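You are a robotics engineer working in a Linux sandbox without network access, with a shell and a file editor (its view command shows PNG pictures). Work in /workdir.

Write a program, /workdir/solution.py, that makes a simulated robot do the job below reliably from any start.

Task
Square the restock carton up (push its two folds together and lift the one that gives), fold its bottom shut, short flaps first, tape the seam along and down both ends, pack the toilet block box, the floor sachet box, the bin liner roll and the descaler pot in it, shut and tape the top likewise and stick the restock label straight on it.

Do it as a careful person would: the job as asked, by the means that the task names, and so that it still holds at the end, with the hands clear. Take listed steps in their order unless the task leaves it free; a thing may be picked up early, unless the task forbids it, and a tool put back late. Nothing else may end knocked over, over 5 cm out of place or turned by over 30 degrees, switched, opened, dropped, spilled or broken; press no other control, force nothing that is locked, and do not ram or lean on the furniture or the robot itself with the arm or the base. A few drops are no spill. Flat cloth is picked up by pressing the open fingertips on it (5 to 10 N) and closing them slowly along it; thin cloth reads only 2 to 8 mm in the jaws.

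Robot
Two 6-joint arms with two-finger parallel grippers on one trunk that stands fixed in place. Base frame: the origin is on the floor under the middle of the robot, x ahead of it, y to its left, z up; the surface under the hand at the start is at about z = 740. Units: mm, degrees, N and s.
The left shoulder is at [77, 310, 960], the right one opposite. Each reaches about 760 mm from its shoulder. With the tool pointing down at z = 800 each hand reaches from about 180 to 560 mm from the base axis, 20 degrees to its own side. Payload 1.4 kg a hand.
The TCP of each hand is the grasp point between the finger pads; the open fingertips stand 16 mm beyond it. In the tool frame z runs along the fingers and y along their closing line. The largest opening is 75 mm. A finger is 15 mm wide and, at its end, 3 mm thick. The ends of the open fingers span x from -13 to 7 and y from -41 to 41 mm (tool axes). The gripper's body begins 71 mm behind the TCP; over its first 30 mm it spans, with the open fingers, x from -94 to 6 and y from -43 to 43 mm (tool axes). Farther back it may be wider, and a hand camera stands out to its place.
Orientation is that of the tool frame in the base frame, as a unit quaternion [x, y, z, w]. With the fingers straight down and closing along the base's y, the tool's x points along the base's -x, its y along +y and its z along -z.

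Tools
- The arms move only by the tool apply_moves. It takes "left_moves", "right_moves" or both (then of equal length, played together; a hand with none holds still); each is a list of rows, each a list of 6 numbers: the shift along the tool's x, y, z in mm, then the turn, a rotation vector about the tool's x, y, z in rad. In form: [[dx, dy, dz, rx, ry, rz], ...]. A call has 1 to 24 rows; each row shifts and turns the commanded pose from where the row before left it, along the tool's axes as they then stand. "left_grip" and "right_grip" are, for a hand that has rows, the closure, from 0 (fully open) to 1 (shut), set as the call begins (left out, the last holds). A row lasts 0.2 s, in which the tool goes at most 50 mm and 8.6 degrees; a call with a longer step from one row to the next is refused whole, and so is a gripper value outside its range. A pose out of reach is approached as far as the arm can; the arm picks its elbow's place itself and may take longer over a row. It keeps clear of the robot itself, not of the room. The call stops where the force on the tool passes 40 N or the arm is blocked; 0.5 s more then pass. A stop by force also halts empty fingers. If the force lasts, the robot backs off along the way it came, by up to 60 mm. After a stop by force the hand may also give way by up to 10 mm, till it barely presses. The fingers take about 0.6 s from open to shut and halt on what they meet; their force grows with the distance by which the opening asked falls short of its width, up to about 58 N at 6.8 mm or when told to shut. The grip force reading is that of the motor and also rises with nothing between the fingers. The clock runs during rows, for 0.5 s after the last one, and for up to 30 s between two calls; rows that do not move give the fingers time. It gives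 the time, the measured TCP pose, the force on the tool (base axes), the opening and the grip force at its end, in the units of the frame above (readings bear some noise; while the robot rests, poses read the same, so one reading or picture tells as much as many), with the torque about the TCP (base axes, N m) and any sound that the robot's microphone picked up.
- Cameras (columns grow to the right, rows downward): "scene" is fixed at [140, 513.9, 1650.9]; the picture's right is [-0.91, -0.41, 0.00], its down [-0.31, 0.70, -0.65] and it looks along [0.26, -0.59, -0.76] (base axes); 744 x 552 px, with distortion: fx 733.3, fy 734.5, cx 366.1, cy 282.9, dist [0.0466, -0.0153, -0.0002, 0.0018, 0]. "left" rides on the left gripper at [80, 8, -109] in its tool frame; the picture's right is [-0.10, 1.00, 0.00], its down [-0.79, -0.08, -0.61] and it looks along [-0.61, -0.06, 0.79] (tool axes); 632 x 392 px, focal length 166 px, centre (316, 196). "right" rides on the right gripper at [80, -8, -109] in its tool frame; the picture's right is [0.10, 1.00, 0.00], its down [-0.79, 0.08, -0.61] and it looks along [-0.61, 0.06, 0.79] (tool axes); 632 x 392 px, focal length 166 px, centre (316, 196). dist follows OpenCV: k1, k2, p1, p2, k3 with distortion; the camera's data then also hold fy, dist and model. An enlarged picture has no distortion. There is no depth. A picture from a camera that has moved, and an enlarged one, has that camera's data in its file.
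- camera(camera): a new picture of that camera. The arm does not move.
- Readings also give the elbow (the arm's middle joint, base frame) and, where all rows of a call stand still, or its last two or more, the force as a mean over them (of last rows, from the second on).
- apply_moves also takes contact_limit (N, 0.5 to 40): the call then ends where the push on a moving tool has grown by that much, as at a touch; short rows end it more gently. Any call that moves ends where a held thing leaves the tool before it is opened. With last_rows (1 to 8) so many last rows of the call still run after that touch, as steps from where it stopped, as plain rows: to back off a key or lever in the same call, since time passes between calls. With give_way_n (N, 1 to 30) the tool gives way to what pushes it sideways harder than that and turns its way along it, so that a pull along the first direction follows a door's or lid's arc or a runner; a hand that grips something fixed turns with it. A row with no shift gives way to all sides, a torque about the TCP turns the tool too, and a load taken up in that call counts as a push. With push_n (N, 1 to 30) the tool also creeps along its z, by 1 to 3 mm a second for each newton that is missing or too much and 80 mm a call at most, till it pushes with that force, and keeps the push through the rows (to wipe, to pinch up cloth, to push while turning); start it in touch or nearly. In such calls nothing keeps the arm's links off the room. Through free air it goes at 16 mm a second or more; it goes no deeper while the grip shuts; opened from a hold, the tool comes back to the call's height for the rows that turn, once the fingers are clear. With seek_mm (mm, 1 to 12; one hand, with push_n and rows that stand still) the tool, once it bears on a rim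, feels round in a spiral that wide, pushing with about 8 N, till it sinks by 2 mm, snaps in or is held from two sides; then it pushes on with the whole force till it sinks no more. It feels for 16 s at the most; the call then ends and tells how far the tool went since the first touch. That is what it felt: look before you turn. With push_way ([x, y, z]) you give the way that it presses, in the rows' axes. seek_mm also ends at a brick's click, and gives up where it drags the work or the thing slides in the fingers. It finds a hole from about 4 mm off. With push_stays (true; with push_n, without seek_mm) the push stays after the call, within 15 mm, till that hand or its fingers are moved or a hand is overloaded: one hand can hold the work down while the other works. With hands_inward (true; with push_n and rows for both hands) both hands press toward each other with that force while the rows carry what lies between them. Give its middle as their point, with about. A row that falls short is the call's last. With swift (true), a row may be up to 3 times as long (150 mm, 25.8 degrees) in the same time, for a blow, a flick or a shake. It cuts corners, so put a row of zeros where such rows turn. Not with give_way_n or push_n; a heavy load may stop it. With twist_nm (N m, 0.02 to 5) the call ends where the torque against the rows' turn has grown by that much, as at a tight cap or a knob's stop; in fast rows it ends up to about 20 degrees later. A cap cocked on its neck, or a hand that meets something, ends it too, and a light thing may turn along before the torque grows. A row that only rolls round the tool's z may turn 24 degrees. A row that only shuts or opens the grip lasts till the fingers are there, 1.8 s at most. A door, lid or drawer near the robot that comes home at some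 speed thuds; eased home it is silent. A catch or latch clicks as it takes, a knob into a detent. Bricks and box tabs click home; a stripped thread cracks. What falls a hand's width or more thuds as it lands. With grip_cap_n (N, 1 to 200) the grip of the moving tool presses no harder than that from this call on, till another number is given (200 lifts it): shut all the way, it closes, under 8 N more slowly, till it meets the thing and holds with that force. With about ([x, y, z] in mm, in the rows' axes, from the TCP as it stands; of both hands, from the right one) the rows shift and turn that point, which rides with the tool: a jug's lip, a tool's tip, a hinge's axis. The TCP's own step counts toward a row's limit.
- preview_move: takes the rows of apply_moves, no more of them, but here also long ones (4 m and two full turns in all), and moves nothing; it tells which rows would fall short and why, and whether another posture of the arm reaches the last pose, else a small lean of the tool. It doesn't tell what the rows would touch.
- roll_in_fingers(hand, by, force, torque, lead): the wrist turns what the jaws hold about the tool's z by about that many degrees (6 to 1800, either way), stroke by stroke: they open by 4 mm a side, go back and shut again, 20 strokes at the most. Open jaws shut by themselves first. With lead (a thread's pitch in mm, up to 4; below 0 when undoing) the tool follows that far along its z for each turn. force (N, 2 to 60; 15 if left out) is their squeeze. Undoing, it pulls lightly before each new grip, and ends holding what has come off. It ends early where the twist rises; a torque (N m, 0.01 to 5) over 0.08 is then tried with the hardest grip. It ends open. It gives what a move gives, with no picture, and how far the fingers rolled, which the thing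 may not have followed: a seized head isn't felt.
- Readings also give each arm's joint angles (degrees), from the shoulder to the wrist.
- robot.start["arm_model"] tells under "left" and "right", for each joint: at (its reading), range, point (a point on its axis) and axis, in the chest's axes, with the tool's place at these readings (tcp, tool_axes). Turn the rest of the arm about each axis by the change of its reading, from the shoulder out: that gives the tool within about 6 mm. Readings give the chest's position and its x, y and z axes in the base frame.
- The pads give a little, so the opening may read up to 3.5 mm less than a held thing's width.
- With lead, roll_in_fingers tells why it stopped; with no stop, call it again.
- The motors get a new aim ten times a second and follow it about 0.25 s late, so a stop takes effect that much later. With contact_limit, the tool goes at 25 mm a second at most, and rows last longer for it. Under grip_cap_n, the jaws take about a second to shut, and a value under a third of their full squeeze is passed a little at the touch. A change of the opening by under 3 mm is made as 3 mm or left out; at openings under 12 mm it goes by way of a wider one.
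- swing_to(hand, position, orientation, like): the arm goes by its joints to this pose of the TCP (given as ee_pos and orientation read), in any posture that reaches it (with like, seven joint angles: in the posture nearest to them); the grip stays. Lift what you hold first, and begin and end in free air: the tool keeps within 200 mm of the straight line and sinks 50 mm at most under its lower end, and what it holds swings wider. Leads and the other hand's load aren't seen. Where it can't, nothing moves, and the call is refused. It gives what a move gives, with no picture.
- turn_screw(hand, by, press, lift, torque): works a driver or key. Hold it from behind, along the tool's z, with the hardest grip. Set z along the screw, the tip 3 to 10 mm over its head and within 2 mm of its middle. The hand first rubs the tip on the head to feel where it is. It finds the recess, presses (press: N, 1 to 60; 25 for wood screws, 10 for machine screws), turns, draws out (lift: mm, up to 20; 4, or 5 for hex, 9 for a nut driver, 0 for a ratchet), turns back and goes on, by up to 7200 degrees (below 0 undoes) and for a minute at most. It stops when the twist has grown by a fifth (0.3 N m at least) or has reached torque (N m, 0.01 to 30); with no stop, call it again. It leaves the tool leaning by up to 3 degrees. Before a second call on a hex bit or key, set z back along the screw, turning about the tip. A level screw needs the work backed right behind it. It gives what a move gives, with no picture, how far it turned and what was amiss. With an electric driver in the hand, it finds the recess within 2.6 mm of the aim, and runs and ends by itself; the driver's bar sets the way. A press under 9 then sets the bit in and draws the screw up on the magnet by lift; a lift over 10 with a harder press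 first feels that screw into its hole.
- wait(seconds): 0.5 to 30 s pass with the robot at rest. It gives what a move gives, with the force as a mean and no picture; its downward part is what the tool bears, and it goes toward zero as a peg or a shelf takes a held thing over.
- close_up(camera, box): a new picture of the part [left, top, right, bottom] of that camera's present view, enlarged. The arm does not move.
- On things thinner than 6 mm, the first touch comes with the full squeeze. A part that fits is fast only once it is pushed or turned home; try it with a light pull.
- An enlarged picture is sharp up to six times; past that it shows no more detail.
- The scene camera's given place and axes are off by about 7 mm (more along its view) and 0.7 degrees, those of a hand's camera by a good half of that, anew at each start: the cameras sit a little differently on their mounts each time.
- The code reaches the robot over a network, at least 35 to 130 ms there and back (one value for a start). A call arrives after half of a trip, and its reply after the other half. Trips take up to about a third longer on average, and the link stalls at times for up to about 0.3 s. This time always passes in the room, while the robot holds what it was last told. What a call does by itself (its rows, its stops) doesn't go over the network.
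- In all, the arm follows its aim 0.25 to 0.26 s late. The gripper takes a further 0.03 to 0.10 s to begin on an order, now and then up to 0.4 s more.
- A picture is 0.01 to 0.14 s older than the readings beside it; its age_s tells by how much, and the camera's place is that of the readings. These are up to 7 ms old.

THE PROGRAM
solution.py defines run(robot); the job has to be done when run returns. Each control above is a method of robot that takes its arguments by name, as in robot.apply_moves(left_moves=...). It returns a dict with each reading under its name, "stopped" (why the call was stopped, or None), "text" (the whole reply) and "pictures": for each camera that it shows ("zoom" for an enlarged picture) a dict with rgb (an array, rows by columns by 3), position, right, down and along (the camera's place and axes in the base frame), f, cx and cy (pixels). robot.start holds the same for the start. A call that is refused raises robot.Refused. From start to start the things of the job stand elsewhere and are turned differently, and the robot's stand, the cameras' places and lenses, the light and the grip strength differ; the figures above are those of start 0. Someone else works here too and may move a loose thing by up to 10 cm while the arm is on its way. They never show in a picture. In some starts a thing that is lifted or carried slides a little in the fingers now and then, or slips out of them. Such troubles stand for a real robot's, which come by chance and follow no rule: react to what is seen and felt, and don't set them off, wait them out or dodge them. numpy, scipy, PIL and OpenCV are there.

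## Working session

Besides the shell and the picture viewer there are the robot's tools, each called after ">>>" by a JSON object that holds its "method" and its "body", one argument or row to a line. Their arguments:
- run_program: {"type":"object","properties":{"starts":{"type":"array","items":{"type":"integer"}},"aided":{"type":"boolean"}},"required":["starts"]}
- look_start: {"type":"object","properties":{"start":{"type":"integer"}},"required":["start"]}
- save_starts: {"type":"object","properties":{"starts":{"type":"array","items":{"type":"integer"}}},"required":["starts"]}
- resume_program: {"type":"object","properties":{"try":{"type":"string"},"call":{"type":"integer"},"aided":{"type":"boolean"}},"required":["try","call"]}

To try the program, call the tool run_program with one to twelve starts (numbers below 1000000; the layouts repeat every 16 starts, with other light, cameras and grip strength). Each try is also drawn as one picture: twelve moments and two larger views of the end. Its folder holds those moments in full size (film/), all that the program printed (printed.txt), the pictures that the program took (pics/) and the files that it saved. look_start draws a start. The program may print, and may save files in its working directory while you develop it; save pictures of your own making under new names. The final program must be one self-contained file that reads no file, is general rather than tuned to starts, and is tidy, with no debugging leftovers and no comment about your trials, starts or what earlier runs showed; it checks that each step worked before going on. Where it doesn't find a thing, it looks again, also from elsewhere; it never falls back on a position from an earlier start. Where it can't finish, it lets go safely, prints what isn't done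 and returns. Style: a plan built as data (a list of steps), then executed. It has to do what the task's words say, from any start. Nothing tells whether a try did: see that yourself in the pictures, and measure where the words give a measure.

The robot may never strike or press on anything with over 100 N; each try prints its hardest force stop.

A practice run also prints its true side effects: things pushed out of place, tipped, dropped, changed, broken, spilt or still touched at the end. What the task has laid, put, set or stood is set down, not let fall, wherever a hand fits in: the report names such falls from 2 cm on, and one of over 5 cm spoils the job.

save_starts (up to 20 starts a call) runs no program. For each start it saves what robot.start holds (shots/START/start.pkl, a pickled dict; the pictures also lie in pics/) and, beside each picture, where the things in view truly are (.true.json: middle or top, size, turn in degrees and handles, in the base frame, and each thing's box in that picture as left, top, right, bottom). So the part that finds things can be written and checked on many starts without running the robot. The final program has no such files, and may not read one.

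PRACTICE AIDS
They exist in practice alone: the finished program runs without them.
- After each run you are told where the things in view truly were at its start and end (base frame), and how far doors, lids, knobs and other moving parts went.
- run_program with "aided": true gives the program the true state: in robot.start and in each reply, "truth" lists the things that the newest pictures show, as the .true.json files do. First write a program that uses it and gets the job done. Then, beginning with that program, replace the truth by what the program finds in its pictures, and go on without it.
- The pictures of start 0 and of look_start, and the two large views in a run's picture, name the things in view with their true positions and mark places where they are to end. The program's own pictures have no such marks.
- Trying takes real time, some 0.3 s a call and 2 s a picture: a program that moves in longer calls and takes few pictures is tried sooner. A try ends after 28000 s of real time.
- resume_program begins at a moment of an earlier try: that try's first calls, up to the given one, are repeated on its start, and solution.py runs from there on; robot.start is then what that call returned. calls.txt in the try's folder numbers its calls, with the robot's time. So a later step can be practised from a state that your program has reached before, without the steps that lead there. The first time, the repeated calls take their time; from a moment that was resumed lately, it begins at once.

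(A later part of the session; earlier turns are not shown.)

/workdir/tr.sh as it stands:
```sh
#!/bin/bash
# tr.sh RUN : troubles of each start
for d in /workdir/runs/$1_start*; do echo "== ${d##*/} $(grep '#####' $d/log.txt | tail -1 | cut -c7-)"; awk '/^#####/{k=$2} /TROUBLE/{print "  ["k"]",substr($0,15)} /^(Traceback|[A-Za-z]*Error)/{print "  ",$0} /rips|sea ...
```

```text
truly, at the start (base frame, mm): toilet block box middle [419.0, 19.0, 760.0], turned 143.0 degrees; restock carton inside top [441.0, -170.0, 828.0], turned -97.0 degrees; floor sachet box middle [599.0, 65.0, 758.0], turned 126.0 degrees; bin liner roll middle [377.0, 199.0, 758.0], turned -83.0 degrees; descaler pot middle [454.0, 117.0, 760.0], turned -105.0 degrees; restock label middle [725.0, 60.0, 815.0], turned -61.0 degrees; restock carton front bottom flap middle [393.0, -164.0, 742.0], turned to 0.0 degrees (shut 90.0, open 0.0); restock carton left bottom flap middle [401.0, -130.0, 749.0], turned to 0.0 degrees (shut 90.0, open 0.0); restock carton back bottom flap middle [371.0, -333.0, 752.0], turned to 0.0 degrees (shut 90.0, open 0.0); restock carton right bottom flap middle [371.0, -368.0, 745.0], turned to -0.0 degrees (shut 90.0, open 0.0); restock carton left wall middle [490.0, -141.0, 749.0], turned to 2.0 degrees (shut 90.0, open 0.0); restock carton back wall middle [464.0, -344.0, 752.0], turned to 178.0 degrees (shut 90.0, open 0.0); restock carton right wall middle [460.0, -379.0, 745.0], turned to 2.0 degrees (shut 90.0, open 0.0); restock carton front top flap middle [579.0, -188.0, 742.0], turned to 0.0 degrees (shut 90.0, open 0.0); restock carton left top flap middle [579.0, -152.0, 749.0], turned to 0.0 degrees (shut 90.0, open 0.0); restock carton back top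 flap middle [557.0, -356.0, 752.0], turned to 0.0 degrees (shut 90.0, open 0.0)
truly, at the end (base frame, mm): restock carton middle [375.0, -98.0, 876.0], turned -50.0 degrees; toilet block box middle [391.0, -722.0, 760.0], turned 159.0 degrees; restock carton inside top [442.0, -42.0, 921.0], turned -50.0 degrees; floor sachet box middle [588.0, 151.0, 758.0], turned 129.0 degrees; bin liner roll middle [377.0, 199.0, 758.0], turned -83.0 degrees; descaler pot middle [453.0, 159.0, 761.0], turned -97.0 degrees; restock label middle [725.0, 60.0, 815.0], turned -61.0 degrees; restock carton front bottom flap middle [375.0, -98.0, 970.0], turned to -1.5 degrees (shut 90.0, open 0.0); restock carton right bottom flap middle [529.0, -147.0, 964.0], turned to 20.9 degrees (shut 90.0, open 0.0); restock carton right wall middle [535.0, -161.0, 876.0], turned to 69.8 degrees (shut 90.0, open 0.0); restock carton front top flap middle [376.0, -97.0, 783.0], turned to 0.9 degrees (shut 90.0, open 0.0); restock carton right top flap middle [534.0, -161.0, 787.0], turned to -0.0 degrees (shut 90.0, open 0.0); restock carton left bottom flap middle [382.0, 19.0, 966.0], turned to 10.4 degrees (shut 90.0, open 0.0); restock carton back wall middle [538.0, -38.0, 876.0], turned to 110.2 degrees (shut 90.0, open 0.0); restock carton back bottom flap middle [552.0, -26.0, 967.0], turned to -24.2 degrees (shut 90.0, open 0.0); red tape gun middle [517.0, -538.0, 769.0], turned 39.0 degrees
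truly, parts that move: restock carton front bottom flap turns from 90 (shut) to 0 (open) degrees: 0 at the start, -10.5 to 13.8 on the way, -1.5 at the end; restock carton left bottom flap turns from 90 (shut) to 0 (open) degrees: 0 at the start, -1.4 to 23.2 on the way, 10.4 at the end; restock carton back bottom flap turns from 90 (shut) to 0 (open) degrees: 0 at the start, -50.2 to 5.1 on the way, -24.2 at the end; restock carton right bottom flap turns from 90 (shut) to 0 (open) degrees: -0 at the start, -30.9 to 45 on the way, 20.9 at the end; restock carton left wall turns from 90 (shut) to 0 (open) degrees: 2 at the start, 2 to 135 on the way, 69.8 at the end; restock carton back wall turns from 90 (shut) to 0 (open) degrees: 178 at the start, 45 to 178 on the way, 110.2 at the end; restock carton right wall turns from 90 (shut) to 0 (open) degrees: 2 at the start, 2 to 135 on the way, 69.8 at the end; restock carton front top flap turns from 90 (shut) to 0 (open) degrees: 0 at the start, -6.3 to 17.2 on the way, 0.9 at the end

start 74: the program ran to its end; ended at 1192 s after 579 calls; force stops 0; side effects: none; picture: runs/075_start74/film.png
truly, at the start (base frame, mm): restock carton middle [452.0, -285.0, 742.0], turned -73.0 degrees; toilet block box middle [355.0, -53.0, 760.0], turned -99.0 degrees; restock carton inside top [409.0, -299.0, 828.0], turned -73.0 degrees; floor sachet box middle [501.0, 1.0, 758.0], turned 21.0 degrees; bin liner roll middle [421.0, 129.0, 758.0], turned 30.0 degrees; descaler pot middle [617.0, 158.0, 760.0], turned 140.0 degrees; restock label middle [647.0, -44.0, 815.0], turned -64.0 degrees; restock carton left bottom flap middle [356.0, -279.0, 749.0], turned to 0.0 degrees (shut 90.0,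 open 0.0); restock carton front bottom flap middle [362.0, -313.0, 742.0], turned to 0.0 degrees (shut 90.0, open 0.0); restock carton left wall middle [441.0, -252.0, 749.0], turned to 2.0 degrees (shut 90.0, open 0.0); restock carton back bottom flap middle [413.0, -476.0, 752.0], turned to 0.0 degrees (shut 90.0, open 0.0); restock carton left top flap middle [527.0, -225.0, 749.0], turned to 0.0 degrees (shut 90.0, open 0.0); restock carton back wall middle [502.0, -448.0, 752.0], turned to 178.0 degrees (shut 90.0, open 0.0); restock carton front top flap middle [541.0, -257.0, 742.0], turned to 0.0 degrees (shut 90.0, open 0.0); restock carton back top flap middle [592.0, -420.0, 752.0], turned to 0.0 degrees (shut 90.0, open 0.0); red tape gun middle [476.0, -646.0, 769.0], turned -1.0 degrees
truly, at the end (base frame, mm): restock carton middle [486.0, -124.0, 792.0], turned -79.0 degrees; toilet block box middle [438.0, -83.0, 767.0], turned 104.0 degrees; restock carton inside top [401.0, -141.0, 748.0], turned -79.0 degrees; floor sachet box middle [456.0, -191.0, 765.0], turned -69.0 degrees; bin liner roll middle [378.0, -111.0, 765.0], turned 103.0 degrees; descaler pot middle [397.0, -208.0, 768.0], turned 85.0 degrees; restock label middle [647.0, -44.0, 815.0], turned -64.0 degrees; restock carton right top flap middle [426.0, -263.0, 882.0], turned to 0.2 degrees (shut 90.0, open 0.0); restock carton right wall middle [425.0, -263.0, 792.0], turned to 87.8 degrees (shut 90.0, open 0.0); restock carton back top flap middle [310.0, -165.0, 886.0], turned to -9.0 degrees (shut 90.0, open 0.0); restock carton front top flap middle [497.0, -121.0, 885.0], turned to -15.0 degrees (shut 90.0, open 0.0); restock carton right bottom flap middle [415.0, -221.0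, 745.0], turned to 89.7 degrees (shut 90.0, open 0.0); restock carton back wall middle [317.0, -164.0, 792.0], turned to 92.2 degrees (shut 90.0, open 0.0); restock carton back bottom flap middle [359.0, -155.0, 742.0], turned to 90.0 degrees (shut 90.0, open 0.0); restock carton front bottom flap middle [444.0, -132.0, 742.0], turned to 90.0 degrees (shut 90.0, open 0.0); restock carton left top flap middle [378.0, -25.0, 882.0], turned to 0.6 degrees (shut 90.0, open 0.0)
truly, parts that move: restock carton left bottom flap turns from 90 (shut) to 0 (open) degrees: 0 at the start, -0.2 to 132.1 on the way, 89.7 at the end; restock carton front bottom flap turns from 90 (shut) to 0 (open) degrees: 0 at the start, -59.7 to 90.3 on the way, 90 at the end; restock carton left wall turns from 90 (shut) to 0 (open) degrees: 2 at the start, 2 to 135 on the way, 87.8 at the end; restock carton back bottom flap turns from 90 (shut) to 0 (open) degrees: 0 at the start, -56.1 to 90.2 on the way, 90 at the end; restock carton left top flap turns from 90 (shut) to 0 (open) degrees: 0 at the start, 0 to 0.9 on the way, 0.6 at the end; restock carton back wall turns from 90 (shut) to 0 (open) degrees: 178 at the start, 45 to 178 on the way, 92.2 at the end; restock carton front top flap turns from 90 (shut) to 0 (open) degrees: 0 at the start, -44.8 to 6.4 on the way, -15 at the end; restock carton back top flap turns from 90 (shut) to 0 (open) degrees: 0 at the start, -29.4 to 2.4 on the way, -9 at the end

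start 75: the program ran to its end; ended at 1506 s after 766 calls; force stops 0; side effects: floor sachet box was let fall 2 cm into its place; picture: runs/075_start75/film.png
truly, at the start (base frame, mm): restock carton middle [510.0, -186.0, 742.0], turned -88.0 degrees; toilet block box middle [410.0, 25.0, 760.0], turned -13.0 degrees; restock carton inside top [465.0, -188.0, 828.0], turned -88.0 degrees; floor sachet box middle [549.0, 75.0, 758.0], turned 25.0 degrees; bin liner roll middle [408.0, 142.0, 758.0], turned 35.0 degrees; descaler pot middle [518.0, 255.0, 760.0], turned -44.0 degrees; restock label middle [749.0, 39.0, 815.0], turned -60.0 degrees; restock carton left bottom flap middle [418.0, -155.0, 749.0], turned to 0.0 degrees (shut 90.0, open 0.0); restock carton front bottom flap middle [416.0, -190.0, 742.0], turned to 0.0 degrees (shut 90.0, open 0.0); restock carton left wall middle [508.0, -151.0, 749.0], turned to 2.0 degrees (shut 90.0, open 0.0); restock carton back bottom flap middle [423.0, -360.0, 752.0], turned to 0.0 degrees (shut 90.0, open 0.0); restock carton back wall middle [517.0, -356.0, 752.0], turned to 178.0 degrees (shut 90.0, open 0.0); restock carton left top flap middle [598.0, -147.0, 749.0], turned to 0.0 degrees (shut 90.0, open 0.0); restock carton front top flap middle [604.0, -182.0, 742.0], turned to 0.0 degrees (shut 90.0, open 0.0); tip board middle [40.0, 715.0, 749.0], turned 0.0 degrees
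truly, at the end (base frame, mm): restock carton middle [531.0, -148.0, 792.0], turned -78.0 degrees; toilet block box middle [480.0, -101.0, 767.0], turned 103.0 degrees; restock carton inside top [446.0, -166.0, 748.0], turned -78.0 degrees; floor sachet box middle [503.0, -208.0, 765.0], turned -68.0 degrees; bin liner roll middle [414.0, -140.0, 765.0], turned -80.0 degrees; restock label middle [428.0, -168.0, 846.0], turned -77.0 degrees; restock carton right top flap middle [463.0, -240.0, 839.0], turned to 89.8 degrees (shut 90.0, open 0.0); restock carton right wall middle [471.0, -283.0, 792.0], turned to 91.5 degrees (shut 90.0, open 0.0); restock carton back top flap middle [402.0, -171.0, 843.0], turned to 90.0 degrees (shut 90.0, open 0.0); restock carton back wall middle [360.0, -180.0, 792.0], turned to 88.5 degrees (shut 90.0, open 0.0); restock carton front top flap middle [488.0, -157.0, 844.0], turned to 89.4 degrees (shut 90.0, open 0.0); restock carton back bottom flap middle [402.0, -171.0, 742.0], turned to 90.0 degrees (shut 90.0, open 0.0); restock carton left top flap middle [427.0, -87.0, 839.0], turned to 89.7 degrees (shut 90.0, open 0.0); restock carton front bottom flap middle [488.0, -157.0, 742.0], turned to 90.0 degrees (shut 90.0, open 0.0); tip board middle [40.0, 715.0, 749.0], turned 0.0 degrees; red tape gun middle [595.0, -661.0, 769.0], turned -1.0 degrees
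truly, parts that move: restock carton left bottom flap turns from 90 (shut) to 0 (open) degrees: 0 at the start, 0 to 98.7 on the way, 89.7 at the end; restock carton front bottom flap turns from 90 (shut) to 0 (open) degrees: 0 at the start, -39 to 90.3 on the way, 90 at the end; restock carton left wall turns from 90 (shut) to 0 (open) degrees: 2 at the start, 2 to 135 on the way, 91.5 at the end; restock carton back bottom flap turns from 90 (shut) to 0 (open) degrees: 0 at the start, -53.5 to 90 on the way, 90 at the end; restock carton back wall turns from 90 (shut) to 0 (open) degrees: 178 at the start, 45 to 178 on the way, 88.5 at the end; restock carton left top flap turns from 90 (shut) to 0 (open) degrees: 0 at the start, 0 to 97.3 on the way, 89.7 at the end; restock carton front top flap turns from 90 (shut) to 0 (open) degrees: 0 at the start, -49.5 to 89.5 on the way, 89.4 at the end; restock carton back top flap turns from 90 (shut) to 0 (open) degrees: 0 at the start, -47.9 to 90.3 on the way, 90 at the end

start 76: the program ran to its end; ended at 1365 s after 690 calls; force stops 0; side effects: none; picture: runs/075_start76/film.png
truly, at the start (base frame, mm): toilet block box middle [375.0, -35.0, 760.0], turned -2.0 degrees; restock carton inside top [425.0, -235.0, 828.0], turned -90.0 degrees; floor sachet box middle [507.0, -65.0, 758.0], turned 15.0 degrees; bin liner roll middle [332.0, 86.0, 758.0], turned 68.0 degrees; descaler pot middle [549.0, 46.0, 760.0], turned 6.0 degrees; restock label middle [645.0, 15.0, 815.0], turned -90.0 degrees; restock carton left bottom flap middle [380.0, -200.0, 749.0], turned to 0.0 degrees (shut 90.0, open 0.0); restock carton front bottom flap middle [376.0, -235.0, 742.0], turned to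 0.0 degrees (shut 90.0, open 0.0); restock carton left wall middle [470.0, -200.0, 749.0], turned to 2.0 degrees (shut 90.0, open 0.0); restock carton back bottom flap middle [376.0, -405.0, 752.0], turned to 0.0 degrees (shut 90.0, open 0.0); restock carton right bottom flap middle [380.0, -440.0, 745.0], turned to -0.0 degrees (shut 90.0, open 0.0); restock carton back wall middle [470.0, -405.0, 752.0], turned to 178.0 degrees (shut 90.0, open 0.0); restock carton left top flap middle [560.0, -200.0, 749.0], turned to 0.0 degrees (shut 90.0, open 0.0); restock carton front top flap middle [564.0, -235.0, 742.0], turned to 0.0 degrees (shut 90.0, open 0.0); restock carton right wall middle [470.0, -440.0, 745.0], turned to 2.0 degrees (shut 90.0, open 0.0); restock carton back top flap middle [564.0, -405.0, 752.0], turned to 0.0 degrees (shut 90.0, open 0.0)
truly, at the end (base frame, mm): restock carton middle [516.0, -119.0, 792.0], turned -82.0 degrees; toilet block box middle [466.0, -96.0, 767.0], turned 100.0 degrees; restock carton inside top [430.0, -131.0, 748.0], turned -82.0 degrees; floor sachet box middle [493.0, -194.0, 765.0], turned -72.0 degrees; bin liner roll middle [402.0, -108.0, 765.0], turned 101.0 degrees; descaler pot middle [422.0, -193.0, 768.0], turned -11.0 degrees; restock label middle [420.0, -140.0, 845.0], turned -80.0 degrees; restock carton right top flap middle [440.0, -212.0, 839.0], turned to 89.9 degrees (shut 90.0, open 0.0); restock carton right wall middle [447.0, -255.0, 792.0], turned to 87.8 degrees (shut 90.0, open 0.0); restock carton back top flap middle [388.0, -143.0, 843.0], turned to 90.1 degrees (shut 90.0, open 0.0); restock carton back wall middle [345.0, -149.0, 792.0], turned to 92.2 degrees (shut 90.0, open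 0.0); red tape gun middle [494.0, -672.0, 769.0], turned 9.0 degrees; restock carton front top flap middle [473.0, -125.0, 843.0], turned to 90.1 degrees (shut 90.0, open 0.0); restock carton back bottom flap middle [388.0, -143.0, 742.0], turned to 90.0 degrees (shut 90.0, open 0.0); restock carton left top flap middle [421.0, -56.0, 839.0], turned to 89.9 degrees (shut 90.0, open 0.0); restock carton front bottom flap middle [473.0, -125.0, 742.0], turned to 90.0 degrees (shut 90.0, open 0.0)
truly, parts that move: restock carton left bottom flap turns from 90 (shut) to 0 (open) degrees: 0 at the start, 0 to 134.7 on the way, 89.7 at the end; restock carton front bottom flap turns from 90 (shut) to 0 (open) degrees: 0 at the start, -45.8 to 90.3 on the way, 90 at the end; restock carton left wall turns from 90 (shut) to 0 (open) degrees: 2 at the start, 2 to 135 on the way, 87.8 at the end; restock carton back bottom flap turns from 90 (shut) to 0 (open) degrees: 0 at the start, -54.2 to 90.3 on the way, 90 at the end; restock carton right bottom flap turns from 90 (shut) to 0 (open) degrees: -0 at the start, -0 to 135.3 on the way, 89.7 at the end; restock carton back wall turns from 90 (shut) to 0 (open) degrees: 178 at the start, 45 to 178 on the way, 92.2 at the end; restock carton left top flap turns from 90 (shut) to 0 (open) degrees: 0 at the start, 0 to 125.4 on the way, 89.9 at the end; restock carton front top flap turns from 90 (shut) to 0 (open) degrees: 0 at the start, -49.1 to 90.3 on the way, 90.1 at the end

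start 77: the program ran to its end; ended at 1564 s after 746 calls; force stops 0; side effects: restock carton back top is still touched; restock carton front top is still touched; tape gun is still touched; picture: runs/075_start77/film.png
truly, at the start (base frame, mm): toilet block box middle [413.0, 52.0, 760.0], turned -89.0 degrees; restock carton inside top [425.0, -135.0, 828.0], turned -90.0 degrees; floor sachet box middle [512.0, 168.0, 758.0], turned -58.0 degrees; bin liner roll middle [341.0, 87.0, 758.0], turned -95.0 degrees; descaler pot middle [394.0, 235.0, 760.0], turned 109.0 degrees; restock label middle [645.0, 115.0, 815.0], turned -90.0 degrees; restock carton left bottom flap middle [380.0, -100.0, 749.0], turned to 0.0 degrees (shut 90.0, open 0.0); restock carton front bottom flap middle [376.0, -135.0, 742.0], turned to 0.0 degrees (shut 90.0, open 0.0); restock carton left wall middle [470.0, -100.0, 749.0], turned to 2.0 degrees (shut 90.0, open 0.0); restock carton back bottom flap middle [376.0, -305.0, 752.0], turned to 0.0 degrees (shut 90.0, open 0.0); restock carton right bottom flap middle [380.0, -340.0, 745.0], turned to -0.0 degrees (shut 90.0, open 0.0); restock carton back wall middle [470.0, -305.0, 752.0], turned to 178.0 degrees (shut 90.0, open 0.0); restock carton left top flap middle [560.0, -100.0, 749.0], turned to 0.0 degrees (shut 90.0, open 0.0); restock carton front top flap middle [564.0, -135.0, 742.0], turned to 0.0 degrees (shut 90.0, open 0.0); restock carton right wall middle [470.0, -340.0, 745.0], turned to 2.0 degrees (shut 90.0, open 0.0); restock carton back top flap middle [564.0, -305.0, 752.0], turned to 0.0 degrees (shut 90.0, open 0.0)
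truly, at the end (base frame, mm): restock carton middle [512.0, -53.0, 792.0], turned -44.0 degrees; toilet block box middle [451.0, -60.0, 767.0], turned 139.0 degrees; restock carton inside top [452.0, -116.0, 748.0], turned -44.0 degrees; floor sachet box middle [525.0, -122.0, 765.0], turned -31.0 degrees; bin liner roll middle [415.0, -114.0, 765.0], turned -42.0 degrees; descaler pot middle [486.0, -177.0, 768.0], turned 48.0 degrees; restock label middle [645.0, 115.0, 815.0], turned -90.0 degrees; restock carton left top flap middle [398.0, -63.0, 839.0], turned to 90.0 degrees (shut 90.0, open 0.0); restock carton left wall middle [366.0, -35.0, 792.0], turned to 87.7 degrees (shut 90.0, open 0.0); red tape gun middle [469.0, -148.0, 1003.0], turned -31.0 degrees; restock carton front top flap middle [482.0, -85.0, 843.0], turned to 89.8 degrees (shut 90.0, open 0.0); restock carton back top flap middle [426.0, -152.0, 843.0], turned to 90.3 degrees (shut 90.0, open 0.0); restock carton left bottom flap middle [398.0, -63.0, 745.0], turned to 89.7 degrees (shut 90.0, open 0.0); restock carton back wall middle [397.0, -184.0, 792.0], turned to 92.3 degrees (shut 90.0, open 0.0); restock carton front bottom flap middle [482.0, -85.0, 742.0], turned to 90.0 degrees (shut 90.0, open 0.0); restock carton back bottom flap middle [426.0, -152.0, 742.0], turned to 90.0 degrees (shut 90.0, open 0.0)
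truly, parts that move: restock carton left bottom flap turns from 90 (shut) to 0 (open) degrees: 0 at the start, 0 to 134 on the way, 89.7 at the end; restock carton front bottom flap turns from 90 (shut) to 0 (open) degrees: 0 at the start, -46.9 to 90.3 on the way, 90 at the end; restock carton left wall turns from 90 (shut) to 0 (open) degrees: 2 at the start, 2 to 135 on the way, 87.7 at the end; restock carton back bottom flap turns from 90 (shut) to 0 (open) degrees: 0 at the start, -54.7 to 90 on the way, 90 at the end; restock carton right bottom flap turns from 90 (shut) to 0 (open) degrees: -0 at the start, -0 to 122.7 on the way, 89.7 at the end; restock carton back wall turns from 90 (shut) to 0 (open) degrees: 178 at the start, 45 to 178 on the way, 92.3 at the end; restock carton left top flap turns from 90 (shut) to 0 (open) degrees: 0 at the start, 0 to 126.3 on the way, 90 at the end; restock carton front top flap turns from 90 (shut) to 0 (open) degrees: 0 at the start, -44.8 to 89.8 on the way, 89.8 at the end

start 79: the program ran to its end; ended at 1317 s after 639 calls; force stops 0; side effects: none; picture: runs/075_start79/film.png
truly, at the start (base frame, mm): toilet block box middle [321.0, 54.0, 760.0], turned -54.0 degrees; restock carton inside top [459.0, -105.0, 828.0], turned -97.0 degrees; floor sachet box middle [338.0, 256.0, 758.0], turned -12.0 degrees; bin liner roll middle [325.0, 160.0, 758.0], turned -13.0 degrees; descaler pot middle [446.0, 122.0, 760.0], turned -168.0 degrees; restock label middle [633.0, 104.0, 815.0], turned -73.0 degrees; restock carton left bottom flap middle [419.0, -65.0, 749.0], turned to 0.0 degrees (shut 90.0, open 0.0); restock carton front bottom flap middle [410.0, -99.0, 742.0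], turned to 0.0 degrees (shut 90.0, open 0.0); restock carton back bottom flap middle [388.0, -268.0, 752.0], turned to 0.0 degrees (shut 90.0, open 0.0); restock carton left wall middle [508.0, -76.0, 749.0], turned to 2.0 degrees (shut 90.0, open 0.0); restock carton right bottom flap middle [388.0, -303.0, 745.0], turned to -0.0 degrees (shut 90.0, open 0.0); restock carton back wall middle [481.0, -280.0, 752.0], turned to 178.0 degrees (shut 90.0, open 0.0); restock carton left top flap middle [597.0, -88.0, 749.0], turned to 0.0 degrees (shut 90.0, open 0.0); restock carton right wall middle [477.0, -315.0, 745.0], turned to 2.0 degrees (shut 90.0, open 0.0); label feeder middle [658.0, 112.0, 777.0], turned -73.0 degrees; restock carton front top flap middle [596.0, -123.0, 742.0], turned to 0.0 degrees (shut 90.0, open 0.0)
truly, at the end (base frame, mm): restock carton middle [511.0, -56.0, 792.0], turned -43.0 degrees; toilet block box middle [455.0, -48.0, 767.0], turned -41.0 degrees; restock carton inside top [452.0, -119.0, 748.0], turned -43.0 degrees; floor sachet box middle [527.0, -121.0, 765.0], turned -31.0 degrees; bin liner roll middle [406.0, -104.0, 765.0], turned 136.0 degrees; descaler pot middle [483.0, -168.0, 768.0], turned 146.0 degrees; restock label middle [439.0, -135.0, 845.0], turned -43.0 degrees; restock carton back wall middle [396.0, -186.0, 792.0], turned to 92.2 degrees (shut 90.0, open 0.0); red tape gun middle [520.0, -595.0, 769.0], turned 4.0 degrees; restock carton back top flap middle [426.0, -155.0, 843.0], turned to 90.2 degrees (shut 90.0, open 0.0); restock carton right top flap middle [510.0, -176.0, 839.0], turned to 89.9 degrees (shut 90.0, open 0.0); restock carton right wall middle [542.0, -205.0, 792.0], turned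 to 87.8 degrees (shut 90.0, open 0.0); restock carton back bottom flap middle [426.0, -155.0, 742.0], turned to 90.0 degrees (shut 90.0, open 0.0); restock carton left top flap middle [398.0, -66.0, 839.0], turned to 89.9 degrees (shut 90.0, open 0.0); restock carton front top flap middle [482.0, -87.0, 843.0], turned to 90.1 degrees (shut 90.0, open 0.0)
truly, parts that move: restock carton left bottom flap turns from 90 (shut) to 0 (open) degrees: 0 at the start, 0 to 133.8 on the way, 89.7 at the end; restock carton front bottom flap turns from 90 (shut) to 0 (open) degrees: 0 at the start, -44.8 to 90.3 on the way, 90 at the end; restock carton back bottom flap turns from 90 (shut) to 0 (open) degrees: 0 at the start, -51.3 to 90.3 on the way, 90 at the end; restock carton left wall turns from 90 (shut) to 0 (open) degrees: 2 at the start, 2 to 135 on the way, 87.8 at the end; restock carton right bottom flap turns from 90 (shut) to 0 (open) degrees: -0 at the start, -0 to 117.6 on the way, 89.7 at the end; restock carton back wall turns from 90 (shut) to 0 (open) degrees: 178 at the start, 45 to 178 on the way, 92.2 at the end; restock carton left top flap turns from 90 (shut) to 0 (open) degrees: 0 at the start, 0 to 126.2 on the way, 89.9 at the end; restock carton right wall turns from 90 (shut) to 0 (open) degrees: 2 at the start, 2 to 135 on the way, 87.8 at the end
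```

```bash
cd /workdir; ./tr.sh 075; head -1 runs/075_start64/log.txt
```

```text
== 075_start64 8 shut the near bottom flap t 786.3 call 348 cpu 242 real 1780 MB 280 1909
 [6] 'the carton was not where it had been') [811, 418, 389, 103]
 [6] 'a short flap is caught') [811, 427]
 [7] 'the robot stopped: stopped in row 7 (left hand): the arm was blocked; the commanded pose is now the measured one') [811, 467, 423, 36, 403]
 [8] 'the carton has slipped from between the hands') [811, 478, 59, 31]
 [8] 'the carton has slipped from between the hands') [811, 478, 59, 31]
 [8] 'the hands cannot reach to slide the carton') [811, 478, 58]
 [8] 'the hands cannot reach to slide the carton') [811, 478, 58]
 Traceback (most recent call last):
== 075_start65 32 draw the hands clear t 1664.5 call 809 cpu 239 real 3244 MB 291 3431
 { rips 1 10 2}
 { seam 1.0}
 [15] 'the carton was not where it had been') [811, 457, 103]
 { rips 2 8 3}
 { seam 1.0}
 [29] 'the robot stopped: stopped in row 1 (right hand): the force on the tool passed its limit at 40 N (the readings are from after the stop); the commanded pose is now 
 [29] 'the robot stopped: stopped in row 1 (right hand): the force on the tool passed its limit at 40 N (the readings are from after the stop); the commanded pose is now 
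 [29] 'the robot stopped: stopped in row 1 (right hand): the force on the tool passed its limit at 40 N (the readings are from after the stop); the commanded pose is now 
 { stuck [-3.7 -4.6] -0.87 [80. 72.8]}
 {PRINT The job is done.}
== 075_start67 32 draw the hands clear t 1287.7 call 648 cpu 218 real 2770 MB 283 2458
 { rips 1 9 2}
 { seam 1.0}
 { rips 2 8 3}
 { seam 1.0}
 { stuck [-2.7 7.7] -0.06 [80. 74.2]}
 {PRINT The job is done.}
== 075_start68 32 draw the hands clear t 1780.0 call 877 cpu 327 real 3568 MB 283 3541
 { rips 1 8 2}
 { seam 0.96}
 [15] 'the jaws do not get down round the toilet block box') [811, 448, 355, 313, 304]
 [15] 'the toilet block box was not where it had been') [811, 448, 355, 313, 299, 103]
 [15] 'something is in the way of the toilet block box') [811, 448, 356, 348, 333]
 [21] 'a short flap is caught') [811, 427]
 { rips 2 8 3}
 { seam 1.0}
 { stuck [-3.8 7.9] -0.71 [80. 69.6]}
 {PRINT The job is done.}
== 075_start69 8 shut the near bottom flap t 667.5 call 292 cpu 232 real 1624 MB 279 1894
 [6] 'a short flap is caught') [811, 427]
 [7] 'the robot stopped: stopped in row 7 (left hand): the arm was blocked; the commanded pose is now the measured one') [811, 467, 423, 36, 403]
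 [7] 'the carton is not to be found') [553, 533, 90]
 [7] 'the carton is not to be found') [553, 533, 90]
 [7] 'the carton is not to be found') [553, 533, 90]
 [8] 'the carton is not to be found') [811, 494, 90]
 [8] 'the carton is not to be found') [553, 533, 90]
 Traceback (most recent call last):
== 075_start70 32 draw the hands clear t 1401.8 call 706 cpu 237 real 2962 MB 285 2867
 { rips 1 8 2}
 { seam 1.0}
 { rips 2 9 3}
 { seam 1.0}
 { stuck [-4.3 3. ] -0.59 [80. 71.3]}
 {PRINT The job is done.}
== 075_start72 7 bend the near bottom flap over them t 645.4 call 307 cpu 155 real 1512 MB 291 1828
 [6] 'the robot stopped: stopped in row 5 (right hand): the held thing left the tool; the commanded pose is now the measured one') [811, 429, 36, 403]
 [7] 'the flap is not in the jaws') [811, 453, 203]
 [7] 'the flap is not in the jaws') [811, 453, 203]
 [7] 'the flap is not in the jaws') [811, 453, 203]
 [7] 'the right hand has met something on its way') [811, 451, 161, 154]
 [7] 'the right hand has met something on its way') [811, 451, 161, 154]
 {PRINT Not done: bend the near bottom flap over them; shut the near bottom flap; bend the far bottom flap; shut the far bottom flap; tape the bottom; lay the carton on i
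== 075_start74 19 lay the tape gun ready t 1177.1 call 568 cpu 262 real 2579 MB 288 2391
 [6] 'the carton was not where it had been') [811, 418, 389, 103]
 { rips 1 9 2}
 { seam 0.96}
 [19] 'there is no place to put the tape gun') [811, 495, 353]
 [19] 'there is no place to put the tape gun') [811, 495, 353]
 [19] 'there is no place to put the tape gun') [811, 495, 353]
 [19] 'there is no place to put the tape gun') [811, 495, 353]
 [19] 'there is no place to put the tape gun') [811, 495, 353]
 {PRINT Not done: lay the tape gun ready; spread the long top flaps; fold the short top flaps in; bend the near top flap over them; shut the near top flap; bend the far t
== 075_start75 32 draw the hands clear t 1500.7 call 765 cpu 254 real 3116 MB 280 3099
 { rips 1 10 2}
 { seam 1.0}
 [17] 'the bin liner roll was not where it had been') [811, 453, 313, 299, 103]
 [17] 'the robot stopped: stopped in row 5 (right hand): the held thing left the tool; the commanded pose is now the measured one') [811, 454, 150, 430, 423, 36, 403]
 [17] 'the bin liner roll was not where it had been') [811, 453, 313, 299, 103]
 [21] 'a short flap is caught') [811, 427]
 { rips 2 9 3}
 { seam 1.0}
 { stuck [-0.7 -0.9] 0.54 [80. 68.1]}
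 {PRINT The job is done.}
== 075_start76 32 draw the hands clear t 1359.7 call 689 cpu 242 real 2945 MB 287 2750
 [1] 'the descaler pot was not where it had been') [811, 168, 150, 355, 313, 299, 103]
 { rips 1 9 2}
 { seam 1.0}
 { rips 1 9 3}
 { seam 1.0}
 { stuck [6.8 5.8] 2.16 [80. 69.9]}
 {PRINT The job is done.}
== 075_start77 26 tape the top t 1519.3 call 722 cpu 264 real 3142 MB 293 3247
 { rips 1 10 2}
 { seam 1.0}
 [12] 'the carton has slipped from between the hands') [811, 314, 59, 31]
 [12] 'the robot stopped: stopped in row 5 (left hand): the arm was blocked (hand on something outside); the commanded pose is now the measured one') [811, 333, 27, 36, 4
 [12] 'the robot stopped: stopped in row 5 (left hand): the arm was blocked (hand on something outside); the commanded pose is now the measured one') [811, 333, 27, 36, 4
 [15] 'the carton was not where it had been') [811, 457, 103]
 [15] 'the robot stopped: stopped in row 7 (right hand): the held thing left the tool; the commanded pose is now the measured one') [811, 454, 150, 430, 423, 36, 403]
 [26] Refused('it found no way there; nothing moved') [811, 622, 602, 423, 36, 402, 371, 67, 53]
 [26] Refused('it found no way there; nothing moved') [811, 622, 602, 423, 36, 402, 371, 67, 53]
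 Traceback (most recent call last):
== 075_start79 32 draw the hands clear t 1311.8 call 638 cpu 214 real 2866 MB 284 2553
 { rips 1 8 2}
 { seam 1.0}
 { rips 2 9 3}
 { seam 1.0}
 { stuck [-2.1 -3.1] 0.23 [80. 69.1]}
 {PRINT The job is done.}
(True, False, {'OPENBLAS_NUM_THREADS': '1', 'OMP_NUM_THREADS': '1'})
```

```bash
cd /workdir && for s in 64 69 72; do echo "=== $s"; awk '/^##### 3 /{p=1} /^##### 8 /{p=0} p' runs/075_start$s/log.txt | sed 's/\[ */[/g; s/\. /  /g; s/\.\]/]/g; s/  */ /g' | cut -c1-200 | head -62; done
```

```text
=== 64
##### 3 stand it bottom up t 196.7 call 107 cpu 83 real 767 MB 280 1777
 off lying [-38.4 -0 -197.8 -0 8.9 -0 ]
 stand up right score 1.51 top 62 z [0.7 0 -0.7]
 see 14 carton 1 [421 -171 827] 91 [61 31] ERR [-0 2 -2] 0.7
pinched #114 t214 | l [302 454 988] err [-2 2 1] F[1 0 -1] w0 | r [510 -184 1023] err [-2 -1 -5] F[-3 -1 -1] w3
 [523 -173 894] hd 87 z [76 -2 -65] bB-3 bT0 bW100 fB0 lB0 lW80 rB0 rT0 rW80
tipped #117 t220 | l [302 454 988] err [-2 2 1] F[0 0 -1] w0 | r [397 -148 1026] err [0 -0 -3] F[-7 -2 -6] w3
 [364 -144 901] hd 96 z [48 6 -88] bB1 bT0 bW98 fB0 lB0 lW82 rB0 rT0 rW82
 see 15 carton 1 [443 -143 876] 101 [53 36] ERR [3 -14 -1] 4.1
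##### 4 lay the tape gun ready t 230.0 call 123 cpu 88 real 831 MB 280 1761
 carry tape gun score 0.97 right [600 -540] 30
 see 16 tape gun 1 [602 -599 769] 10 [75 47] ERR [4 -3 0] -0.4
gripped #128 t243 | l [302 454 989] err [-2 2 1] F[1 0 -0] w0 | r [405 -598 754] err [2 1 -3] F[0 0 3] w22
 rB0 rT0 rW80
lowered #133 t248 | l [302 454 989] err [-2 2 1] F[0 0 -0] w0 | r [416 -612 759] err [2 -3 3] F[1 -2 -3] w22
 rB0 rT0 rW80
##### 5 spread the long bottom flaps t 251.1 call 136 cpu 89 real 865 MB 280 1772
 astride both score 0.38 [4 -8 3] [8 -4 4] [8 -5 3] [7 -1 7]
 see 17 carton 2 [437 -134 876] 100 [35 38] ERR [-3 -2 -0] 4.5
 see 18 carton 2 [441 -133 876] 100 [52 33] ERR [2 0 -0] 2.4
spread #152 t288 | l [243 -161 988] err [-38 -4 -1] F[0 -0 2] w66 | r [612 -110 992] err [17 -6 -6] F[-2 -1 1] w66
 [369 -159 884] hd 84 z [10 -0 -100] bB-23 bT-1 bW96 fB-10 fT2 lB0 lW84 rB0 rW84
free #154 t292 | l [364 -147 1062] err [1 -0 -6] F[-1 -1 -2] w66 | r [511 -131 1077] err [-0 -1 4] F[2 1 2] w66
 [330 -157 877] hd 69 z [-3 -1 -100] bB-17 bT-1 bW106 fB-6 lB-2 lT0 lW74 rB0 rW74
##### 6 fold the short bottom flaps in t 292.5 call 154 cpu 97 real 934 MB 280 1761
 astride both score 0.41 [1 -9 4] [5 8 4] [1 9 5] [7 -5 5]
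 see 19 carton 2 [435 -134 876] 99 [30 5] ERR [103 23 -0] 28.6
 see 20 carton 2 [373 -172 876] 76 [37 16] ERR [41 -15 -0] 5.7
 see 21 carton 4 [332 -153 876] 73 [48 40] ERR [1 1 -1] 5.0
PRINT Could not fold the short bottom flaps in: the carton was not where it had been.
!!!!! TROUBLE Failed('the carton was not where it had been') [811, 418, 389, 103]
trouble #167 t330 | l [388 -115 1067] err [-0 -2 -2] F[-2 2 -0] w36 | r [463 -235 1082] err [0 -1 0] F[0 1 -1] w36
 [331 -154 877] hd 68 z [-2 1 -100] bB-17 bT-1 bW106 fB-6 fT1 lB-2 lT0 lW74 rB0 rW74
 see 22 carton 1 [340 -153 876] 75 [58 33] ERR [6 5 0] 5.9
##### 5 spread the long bottom flaps t 385.0 call 179 cpu 156 real 1121 MB 280 1710
 draw the carton back left score 2.08 room 33.0 z [0.1 -0.5 -0.8]
drawn #186 t407 | l [334 -115 972] err [-4 2 -2] F[-5 8 -3] w2 | r [301 -450 987] err [-3 1 -1] F[-2 1 -1] w56
 [428 -133 876] hd 95 z [-2 2 -100] bB-17 bW107 fB-13 fT-1 lB-1 lT0 lW73 rB0 rW73
 see 23 carton 2 [426 -140 876] 99 [62 38] ERR [-1 -7 0] 5.1
 astride both score 0.2 [7 -7 3] [7 -2 7] [6 -7 4] [8 -3 5]
 see 24 carton 2 [429 -133 876] 99 [44 39] ERR [-0 3 -0] 7.5
spread #200 t454 | l [244 -161 1006] err [-19 -4 9] F[6 -1 4] w66 | r [591 -132 987] err [15 -3 9] F[-10 2 2] w66
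 [374 -138 876] hd 89 z [0 0 -100] bB-60 bT-2 bW95 fB-20 fT9 lB-1 lW85 rB0 rW85
free #202 t458 | l [352 -148 1068] err [0 0 -6] F[3 -3 -2] w66 | r [500 -135 1072] err [-1 -0 -1] F[-1 2 -2] w66
 [375 -142 884] hd 98 z [-10 -1 -99] bB-22 bW94 fB-6 fT1 lB-6 lT0 lW86 rB0 rW86
##### 6 fold the short bottom flaps in t 457.9 call 202 cpu 178 real 1268 MB 280 1672
 astride both score 0.41 [1 -9 4] [5 8 4] [1 9 5] [7 -5 5]
 see 25 carton 2 [374 -135 876] 96 [62 45] ERR [3 2 -0] 1.1
short in #210 t486 | l [399 -63 992] err [3 6 -0] F[-7 10 -0] w36 | r [452 -218 993] err [2 -6 1] F[5 -6 4] w36
 [379 -160 876] hd 100 z [0 0 -100] bB-22 bW76 fB-6 lB17 lT0 lW104 rB24 rT0 rW104
 lag [4.5 5.8]
short in #212 t490 | l [427 -94 953] err [32 -3 51] F[0 4 16] w35 | r [481 -185 938] err [43 6 41] F[1 5 15] w36
 [401 -155 874] hd 100 z [-0 2 -100] bB-44 bT17 bW75 fB-11 lB68 lT-2 lW105 rB41 rW105
 lag [48.4 35.2]
PRINT Could not fold the short bottom flaps in: a short flap is caught.
!!!!! TROUBLE Failed('a short flap is caught') [811, 427]
trouble #213 t490 | l [427 -94 953] err [32 -3 51] F[0 4 16] w35 | r [481 -185 938] err [43 6 41] F[1 5 15] w36
 [401 -155 874] hd 100 z [-0 2 -100] bB-44 bT17 bW75 fB-11 lB68 lT-2 lW105 rB41 rW105
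 see 26 carton 1 [425 -114 876] 79 [63 20] ERR [10 4 -0] 0.6
 see 27 carton 2 [419 -114 876] 79 [71 21] ERR [4 2 -1] 0.8
##### 5 spread the long bottom flaps t 530.4 call 228 cpu 221 real 1420 MB 280 1904
##### 6 fold the short bottom flaps in t 530.4 call 228 cpu 221 real 1420 MB 280 1904
=== 69
##### 3 stand it bottom up t 283.7 call 142 cpu 93 real 902 MB 279 1761
 off lying [45.4 -0 -211.2 -0 35.4 -0 ]
 stand up right score 1.51 top 62 z [0.6 -0.3 -0.7]
 see 17 carton 1 [422 -87 827] 64 [60 31] ERR [-3 -4 -2] 1.2
pinched #148 t300 | l [302 453 986] err [-2 2 -2] F[2 2 0] w0 | r [501 -128 1024] err [-1 1 -4] F[-3 -3 0] w3
 [517 -128 894] hd 61 z [68 -35 -64] bB-4 bT0 bW99 fB0 lB0 lW81 rB0 rT0 rW81
tipped #151 t305 | l [302 453 986] err [-2 2 -2] F[2 1 0] w0 | r [394 -141 1025] err [-1 -2 -4] F[-5 -3 -4] w3
 [359 -135 899] hd 96 z [45 7 -89] bB1 bT0 bW99 fB0 fT3 lB0 lT0 lW81 rB0
 see 18 carton 1 [439 -128 876] 99 [70 40] ERR [-1 -6 -1] 3.0
##### 4 lay the tape gun ready t 317.8 call 157 cpu 98 real 964 MB 279 1754
 carry tape gun score 0.13 right [300 -660] 0
 see 19 tape gun 1 [214 -714 769] -47 [75 50] ERR [2 -3 0] -0.2
gripped #163 t332 | l [302 453 986] err [-2 1 -2] F[2 0 0] w0 | r [105 -545 755] err [-1 3 -2] F[-1 -0 3] w22
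 
lowered #168 t338 | l [302 453 986] err [-2 1 -2] F[1 1 0] w0 | r [101 -627 758] err [-3 -0 1] F[0 2 -1] w22
 
##### 5 spread the long bottom flaps t 342.0 call 171 cpu 99 real 1000 MB 279 1749
 astride both score 0.7 [-2 -10 2] [5 -4 7] [2 -9 4] [8 -4 5]
 see 20 carton 1 [444 -129 876] 101 [23 40] ERR [7 -6 -0] 5.8
 see 21 carton 2 [439 -120 876] 99 [66 52] ERR [1 3 -0] 4.1
spread #188 t383 | l [266 -143 989] err [-11 -4 3] F[8 -4 4] w66 | r [614 -108 998] err [15 -4 9] F[-8 0 3] w66
 [417 -128 876] hd 95 z [1 0 -100] bB-51 bT-2 bW98 fB-38 fT11 lB0 lW82 rB0 rW82
free #190 t386 | l [356 -124 1034] err [-2 2 -2] F[4 -4 2] w66 | r [522 -118 1058] err [1 -2 -3] F[1 1 -1] w66
 [417 -124 883] hd 90 z [-9 0 -100] bB-18 bW95 fB-12 fT1 lB0 lT0 lW85 rB0 rW85
##### 6 fold the short bottom flaps in t 385.9 call 190 cpu 105 real 1070 MB 279 1732
 astride both score 0.41 [1 -9 4] [5 8 4] [-0 10 3] [7 -5 5]
 see 22 carton 2 [403 -124 876] 92 [69 44] ERR [3 0 -0] 2.3
short in #199 t413 | l [413 -44 993] err [0 4 1] F[-3 8 0] w36 | r [462 -196 990] err [3 -4 2] F[5 -5 5] w36
 [405 -138 876] hd 96 z [-0 -0 -100] bB-18 bW72 fB-12 lB15 lT0 lW108 rB23 rT0 rW108
 lag [4.4 4.3]
short in #201 t418 | l [437 -56 969] err [25 16 66] F[-3 6 23] w39 | r [482 -174 942] err [34 -0 46] F[-5 0 18] w37
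 [433 -134 875] hd 96 z [-4 1 -100] bB-18 bT18 bW80 fB-29 lB34 lW100 rB72 rT5 rW100
 lag [51.8 36.8]
PRINT Could not fold the short bottom flaps in: a short flap is caught.
!!!!! TROUBLE Failed('a short flap is caught') [811, 427]
trouble #202 t418 | l [437 -56 969] err [25 16 66] F[-3 6 23] w39 | r [482 -174 942] err [34 -0 46] F[-5 0 18] w37
 [433 -134 875] hd 96 z [-4 1 -100] bB-18 bT18 bW80 fB-29 lB34 lW100 rB72 rT5 rW100
 see 23 carton 1 [418 -121 876] 99 [61 21] ERR [-4 -6 -0] 1.7
##### 5 spread the long bottom flaps t 444.8 call 214 cpu 125 real 1199 MB 279 1665
##### 6 fold the short bottom flaps in t 444.8 call 214 cpu 125 real 1199 MB 279 1665
##### 7 bend the near bottom flap over them t 444.8 call 214 cpu 125 real 1199 MB 279 1665
 hold the short flaps right score 1.4 room 21.0 z [-0.1 0.6 -0.8]
 hold a long flap left score 0.68 room 15.0 z [0.2 -0.9 -0.3]
barred #224 t472 | l [309 -50 983] err [3 -1 -3] F[-2 2 6] w3 | r [426 -64 940] err [1 -1 15] F[2 1 12] w0
 [423 -120 876] hd 99 z [-0 -1 -100] bB-24 bT7 bW94 fB-14 lB30 lT-1 lW86 rB82 rW86
bent #228 t481 | l [412 -50 1024] err [36 -11 73] F[-3 2 17] w6 | r [433 -77 1019] err [6 -1 -1] F[2 0 -2] w0
 [443 -139 897] hd 84 z [-36 -0 -93] bB-24 bW88 fB0 fT-1 lB30 lT-15 lW92 rB96 rW92
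 >> 231 489.2 ['stopped in row 7 (left hand): the arm was blocked; the commanded pose is now the measured one']
PRINT Could not bend the near bottom flap over them: the robot stopped: stopped in row 7 (left hand): the arm was blocked; the commanded pose is now the measured one.
!!!!! TROUBLE Failed('the robot stopped: stopped in row 7 (left hand): the arm was blocked; the commanded pose is now the measured one') [811, 467, 423, 36, 403]
trouble #232 t489 | l [357 -108 1035] err [0 0 0] F[-1 0 0] w3 | r [438 -74 1021] err [0 0 0] F[-0 -0 0] w0
 [361 -206 892] hd 114 z [-73 -37 -57] bB-24 bW91 fB-10 fT-1 lB30 lT0 lW89 rB55 rW89
 see 24 carton 1 [370 -174 876] 90 [60 2] ERR [24 32 40] -25.2
 see 25 carton 2 [360 -182 876] 93 [66 3] ERR [15 25 40] -20.5
 see 26 carton 4 [328 -195 876] 45 [69 8] ERR [-18 13 40] -68.8
 see 27 carton 4 [345 -198 876] -156 [73 12] ERR [-0 11 40] 89.8
PRINT While letting go: the carton is not to be found.
!!!!! TROUBLE Failed('the carton is not to be found') [553, 533, 90]
trouble #253 t547 | l [460 -30 1133] err [2 0 -4] F[-8 4 -6] w23 | r [394 -170 1122] err [-2 1 5] F[2 -0 1] w20
 [346 -209 835] hd 114 z [-91 -41 -11] bB-16 bT7 bW102 fB-11 fT-1 lB30 lT2 lW78 rB55 rT-1 rW78
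 see 28 carton 1 [398 -146 876] 140 [48 11] ERR [53 61 40] 25.5
 see 29 carton 2 [372 -190 876] 92 [67 0] ERR [27 17 40] -20.9
=== 72
##### 3 stand it bottom up t 209.3 call 110 cpu 91 real 809 MB 291 1778
 off lying [-79.9 -0 -214.9 -0 15.1 -0 ]
 stand up right score 1.51 top 62 z [0.7 -0.1 -0.7]
 see 14 carton 1 [475 -209 827] 83 [59 27] ERR [2 3 -2] 1.2
pinched #117 t228 | l [302 454 986] err [-2 2 -1] F[2 1 1] w0 | r [561 -230 1025] err [-0 3 -3] F[-4 -1 0] w3
 [579 -226 891] hd 79 z [77 -13 -62] bB-5 bT0 bW99 fB0 lB0 lW81 rB0 rT0 rW81
tipped #120 t234 | l [302 454 986] err [-2 2 -1] F[2 1 0] w0 | r [428 -145 1031] err [2 1 2] F[-5 -2 -5] w3
 [396 -145 900] hd 94 z [47 4 -88] bB2 bT0 bW96 fB0 lB0 lW84 rB0 rT0 rW84
 see 15 carton 1 [474 -137 876] 97 [64 42] ERR [3 -2 -1] 2.8
##### 4 lay the tape gun ready t 244.5 call 126 cpu 96 real 870 MB 291 1773
 carry tape gun score 0.97 right [660 -480] 40
 see 16 tape gun 1 [668 -562 769] 13 [75 47] ERR [2 2 0] 0.1
gripped #132 t258 | l [302 454 986] err [-3 2 -2] F[1 0 1] w0 | r [470 -572 757] err [0 2 1] F[1 -1 2] w22
 [475 -136 877] hd 93 z [-2 0 -100] bT0 fT1 rB0 rT0 rW83
lowered #137 t264 | l [301 454 986] err [-3 2 -2] F[1 1 2] w0 | r [489 -582 760] err [0 -2 3] F[-3 0 -2] w22
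 rB0 rT0 rW83
##### 5 spread the long bottom flaps t 267.7 call 140 cpu 97 real 906 MB 291 1761
 astride both score 0.67 [-2 -10 2] [5 -7 5] [2 -9 4] [8 -4 5]
 see 17 carton 1 [486 -132 876] 103 [27 37] ERR [16 3 -0] 8.7
 see 18 carton 2 [472 -147 876] 95 [68 39] ERR [1 -12 -0] 0.9
spread #156 t307 | l [300 -158 983] err [-8 -5 7] F[8 -4 6] w66 | r [649 -146 997] err [15 -5 7] F[-12 0 2] w66
 [428 -142 875] hd 94 z [2 0 -100] bB-50 bT-1 bW95 fB-9 fT17 lB1 lW85 rB0 rW85
free #158 t311 | l [389 -147 1032] err [-1 0 -4] F[4 -3 1] w66 | r [554 -149 1061] err [1 -1 -0] F[1 1 -2] w66
 [435 -137 882] hd 92 z [-8 0 -100] bB-18 bW93 fB2 fT4 lB1 lT0 lW87 rB0 rW87
##### 6 fold the short bottom flaps in t 310.6 call 158 cpu 102 real 970 MB 291 1754
 astride both score 0.53 [-0 -9 4] [6 7 4] [1 9 3] [7 -6 5]
 see 19 carton 2 [439 -132 876] 88 [70 27] ERR [11 -4 -0] -1.6
short in #167 t339 | l [440 -90 985] err [-7 -16 -6] F[-6 6 -3] w36 | r [487 -207 989] err [-5 14 -1] F[4 -1 2] w36
 [430 -102 876] hd 92 z [1 -1 -100] bB-18 bT1 bW95 fB1 lB-1 lW85 rB2 rT0 rW85
 lag [-16.4 -12.9]
short in #169 t344 | l [434 -100 927] err [-9 -3 26] F[-3 -2 12] w36 | r [500 -199 933] err [19 0 35] F[-6 -0 13] w37
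 [437 -63 875] hd 98 z [-1 0 -100] bB-18 bW95 fB14 fT-6 lB-1 lW85 rB-31 rT0 rW85
 lag [23.8 29.6]
 >> 170 346.2 ['stopped in row 5 (right hand): the held thing left the tool; the commanded pose is now the measured one']
PRINT Could not fold the short bottom flaps in: the robot stopped: stopped in row 5 (right hand): the held thing left the tool; the commanded pose is now the measured one.
!!!!! TROUBLE Failed('the robot stopped: stopped in row 5 (right hand): the held thing left the tool; the commanded pose is now the measured one') [811, 429, 36, 403]
trouble #171 t346 | l [439 -83 956] err [0 0 0] F[-0 -0 0] w36 | r [479 -207 956] err [0 0 0] F[-0 -0 0] w36
 [438 -87 876] hd 94 z [-1 -1 -100] bB-18 bW87 fB2 fT-1 lB-1 lW93 rB-15 rT0 rW93
 see 20 carton 1 [475 -49 876] 93 [63 8] ERR [-1 -36 -1] -7.3
 see 21 carton 2 [481 -11 876] 99 [73 27] ERR [6 1 -1] -1.8
##### 5 spread the long bottom flaps t 372.1 call 184 cpu 120 real 1080 MB 291 1742
##### 6 fold the short bottom flaps in t 372.1 call 184 cpu 120 real 1080 MB 291 1742
##### 7 bend the near bottom flap over them t 372.1 call 184 cpu 120 real 1080 MB 291 1742
 draw the carton back right score 2.08 room 36.0 z [0.1 0.7 -0.7]
drawn #190 t388 | l [303 452 989] err [-1 1 2] F[2 1 0] w56 | r [355 -55 971] err [-7 -2 -6] F[2 2 -0] w6
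 [475 -124 891] hd 102 z [17 7 -98] bB-18 bW101 fB-4 fT-1 lB-1 lT1 lW79 rB-15 rW79
 see 22 carton 1 [485 -125 876] 121 [64 17] ERR [14 -20 -1] 5.8
 see 23 carton 2 [475 -93 876] 115 [67 18] ERR [4 12 -1] -0.1
 hold the short flaps right score 1.28 room 19.0 z [-0.1 0.6 -0.8]
 hold a long flap left score 0.68 room 28.0 z [0.5 -0.8 -0.3]
PRINT Could not bend the near bottom flap over them: the flap is not in the jaws.
!!!!! TROUBLE Failed('the flap is not in the jaws') [811, 453, 203]
trouble #206 t424 | l [347 -57 983] err [-1 -0 -3] F[-0 3 -0] w0 | r [464 -36 970] err [-1 -1 -4] F[6 2 1] w0
 [468 -136 877] hd 124 z [-0 -2 -100] bB-19 bT1 bW101 fB-1 lB0 lT1 lW79 rB-15 rW79
 see 24 carton 1 [490 -114 876] 127 [63 17] ERR [25 21 0] 2.1
 see 25 carton 2 [460 -118 876] 128 [64 28] ERR [-8 15 -1] 3.8
##### 6 fold the short bottom flaps in t 457.2 call 221 cpu 133 real 1222 MB 291 1664
##### 7 bend the near bottom flap over them t 457.2 call 221 cpu 133 real 1222 MB 291 1664
 draw the carton back right score 0.86 room 13.0 z [0.2 0.2 -1 ]
drawn #228 t477 | l [305 452 986] err [1 1 -2] F[-1 -1 -1] w20 | r [372 -144 969] err [-2 -2 -4] F[-2 -3 -3] w2
 [471 -150 889] hd 94 z [16 4 -99] bB-19 bW102 fB-3 fT0 lB0 lT1 lW78 rB-15 rW78
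 see 26 carton 1 [478 -157 876] 101 [42 18] ERR [11 -13 0] 3.0
```

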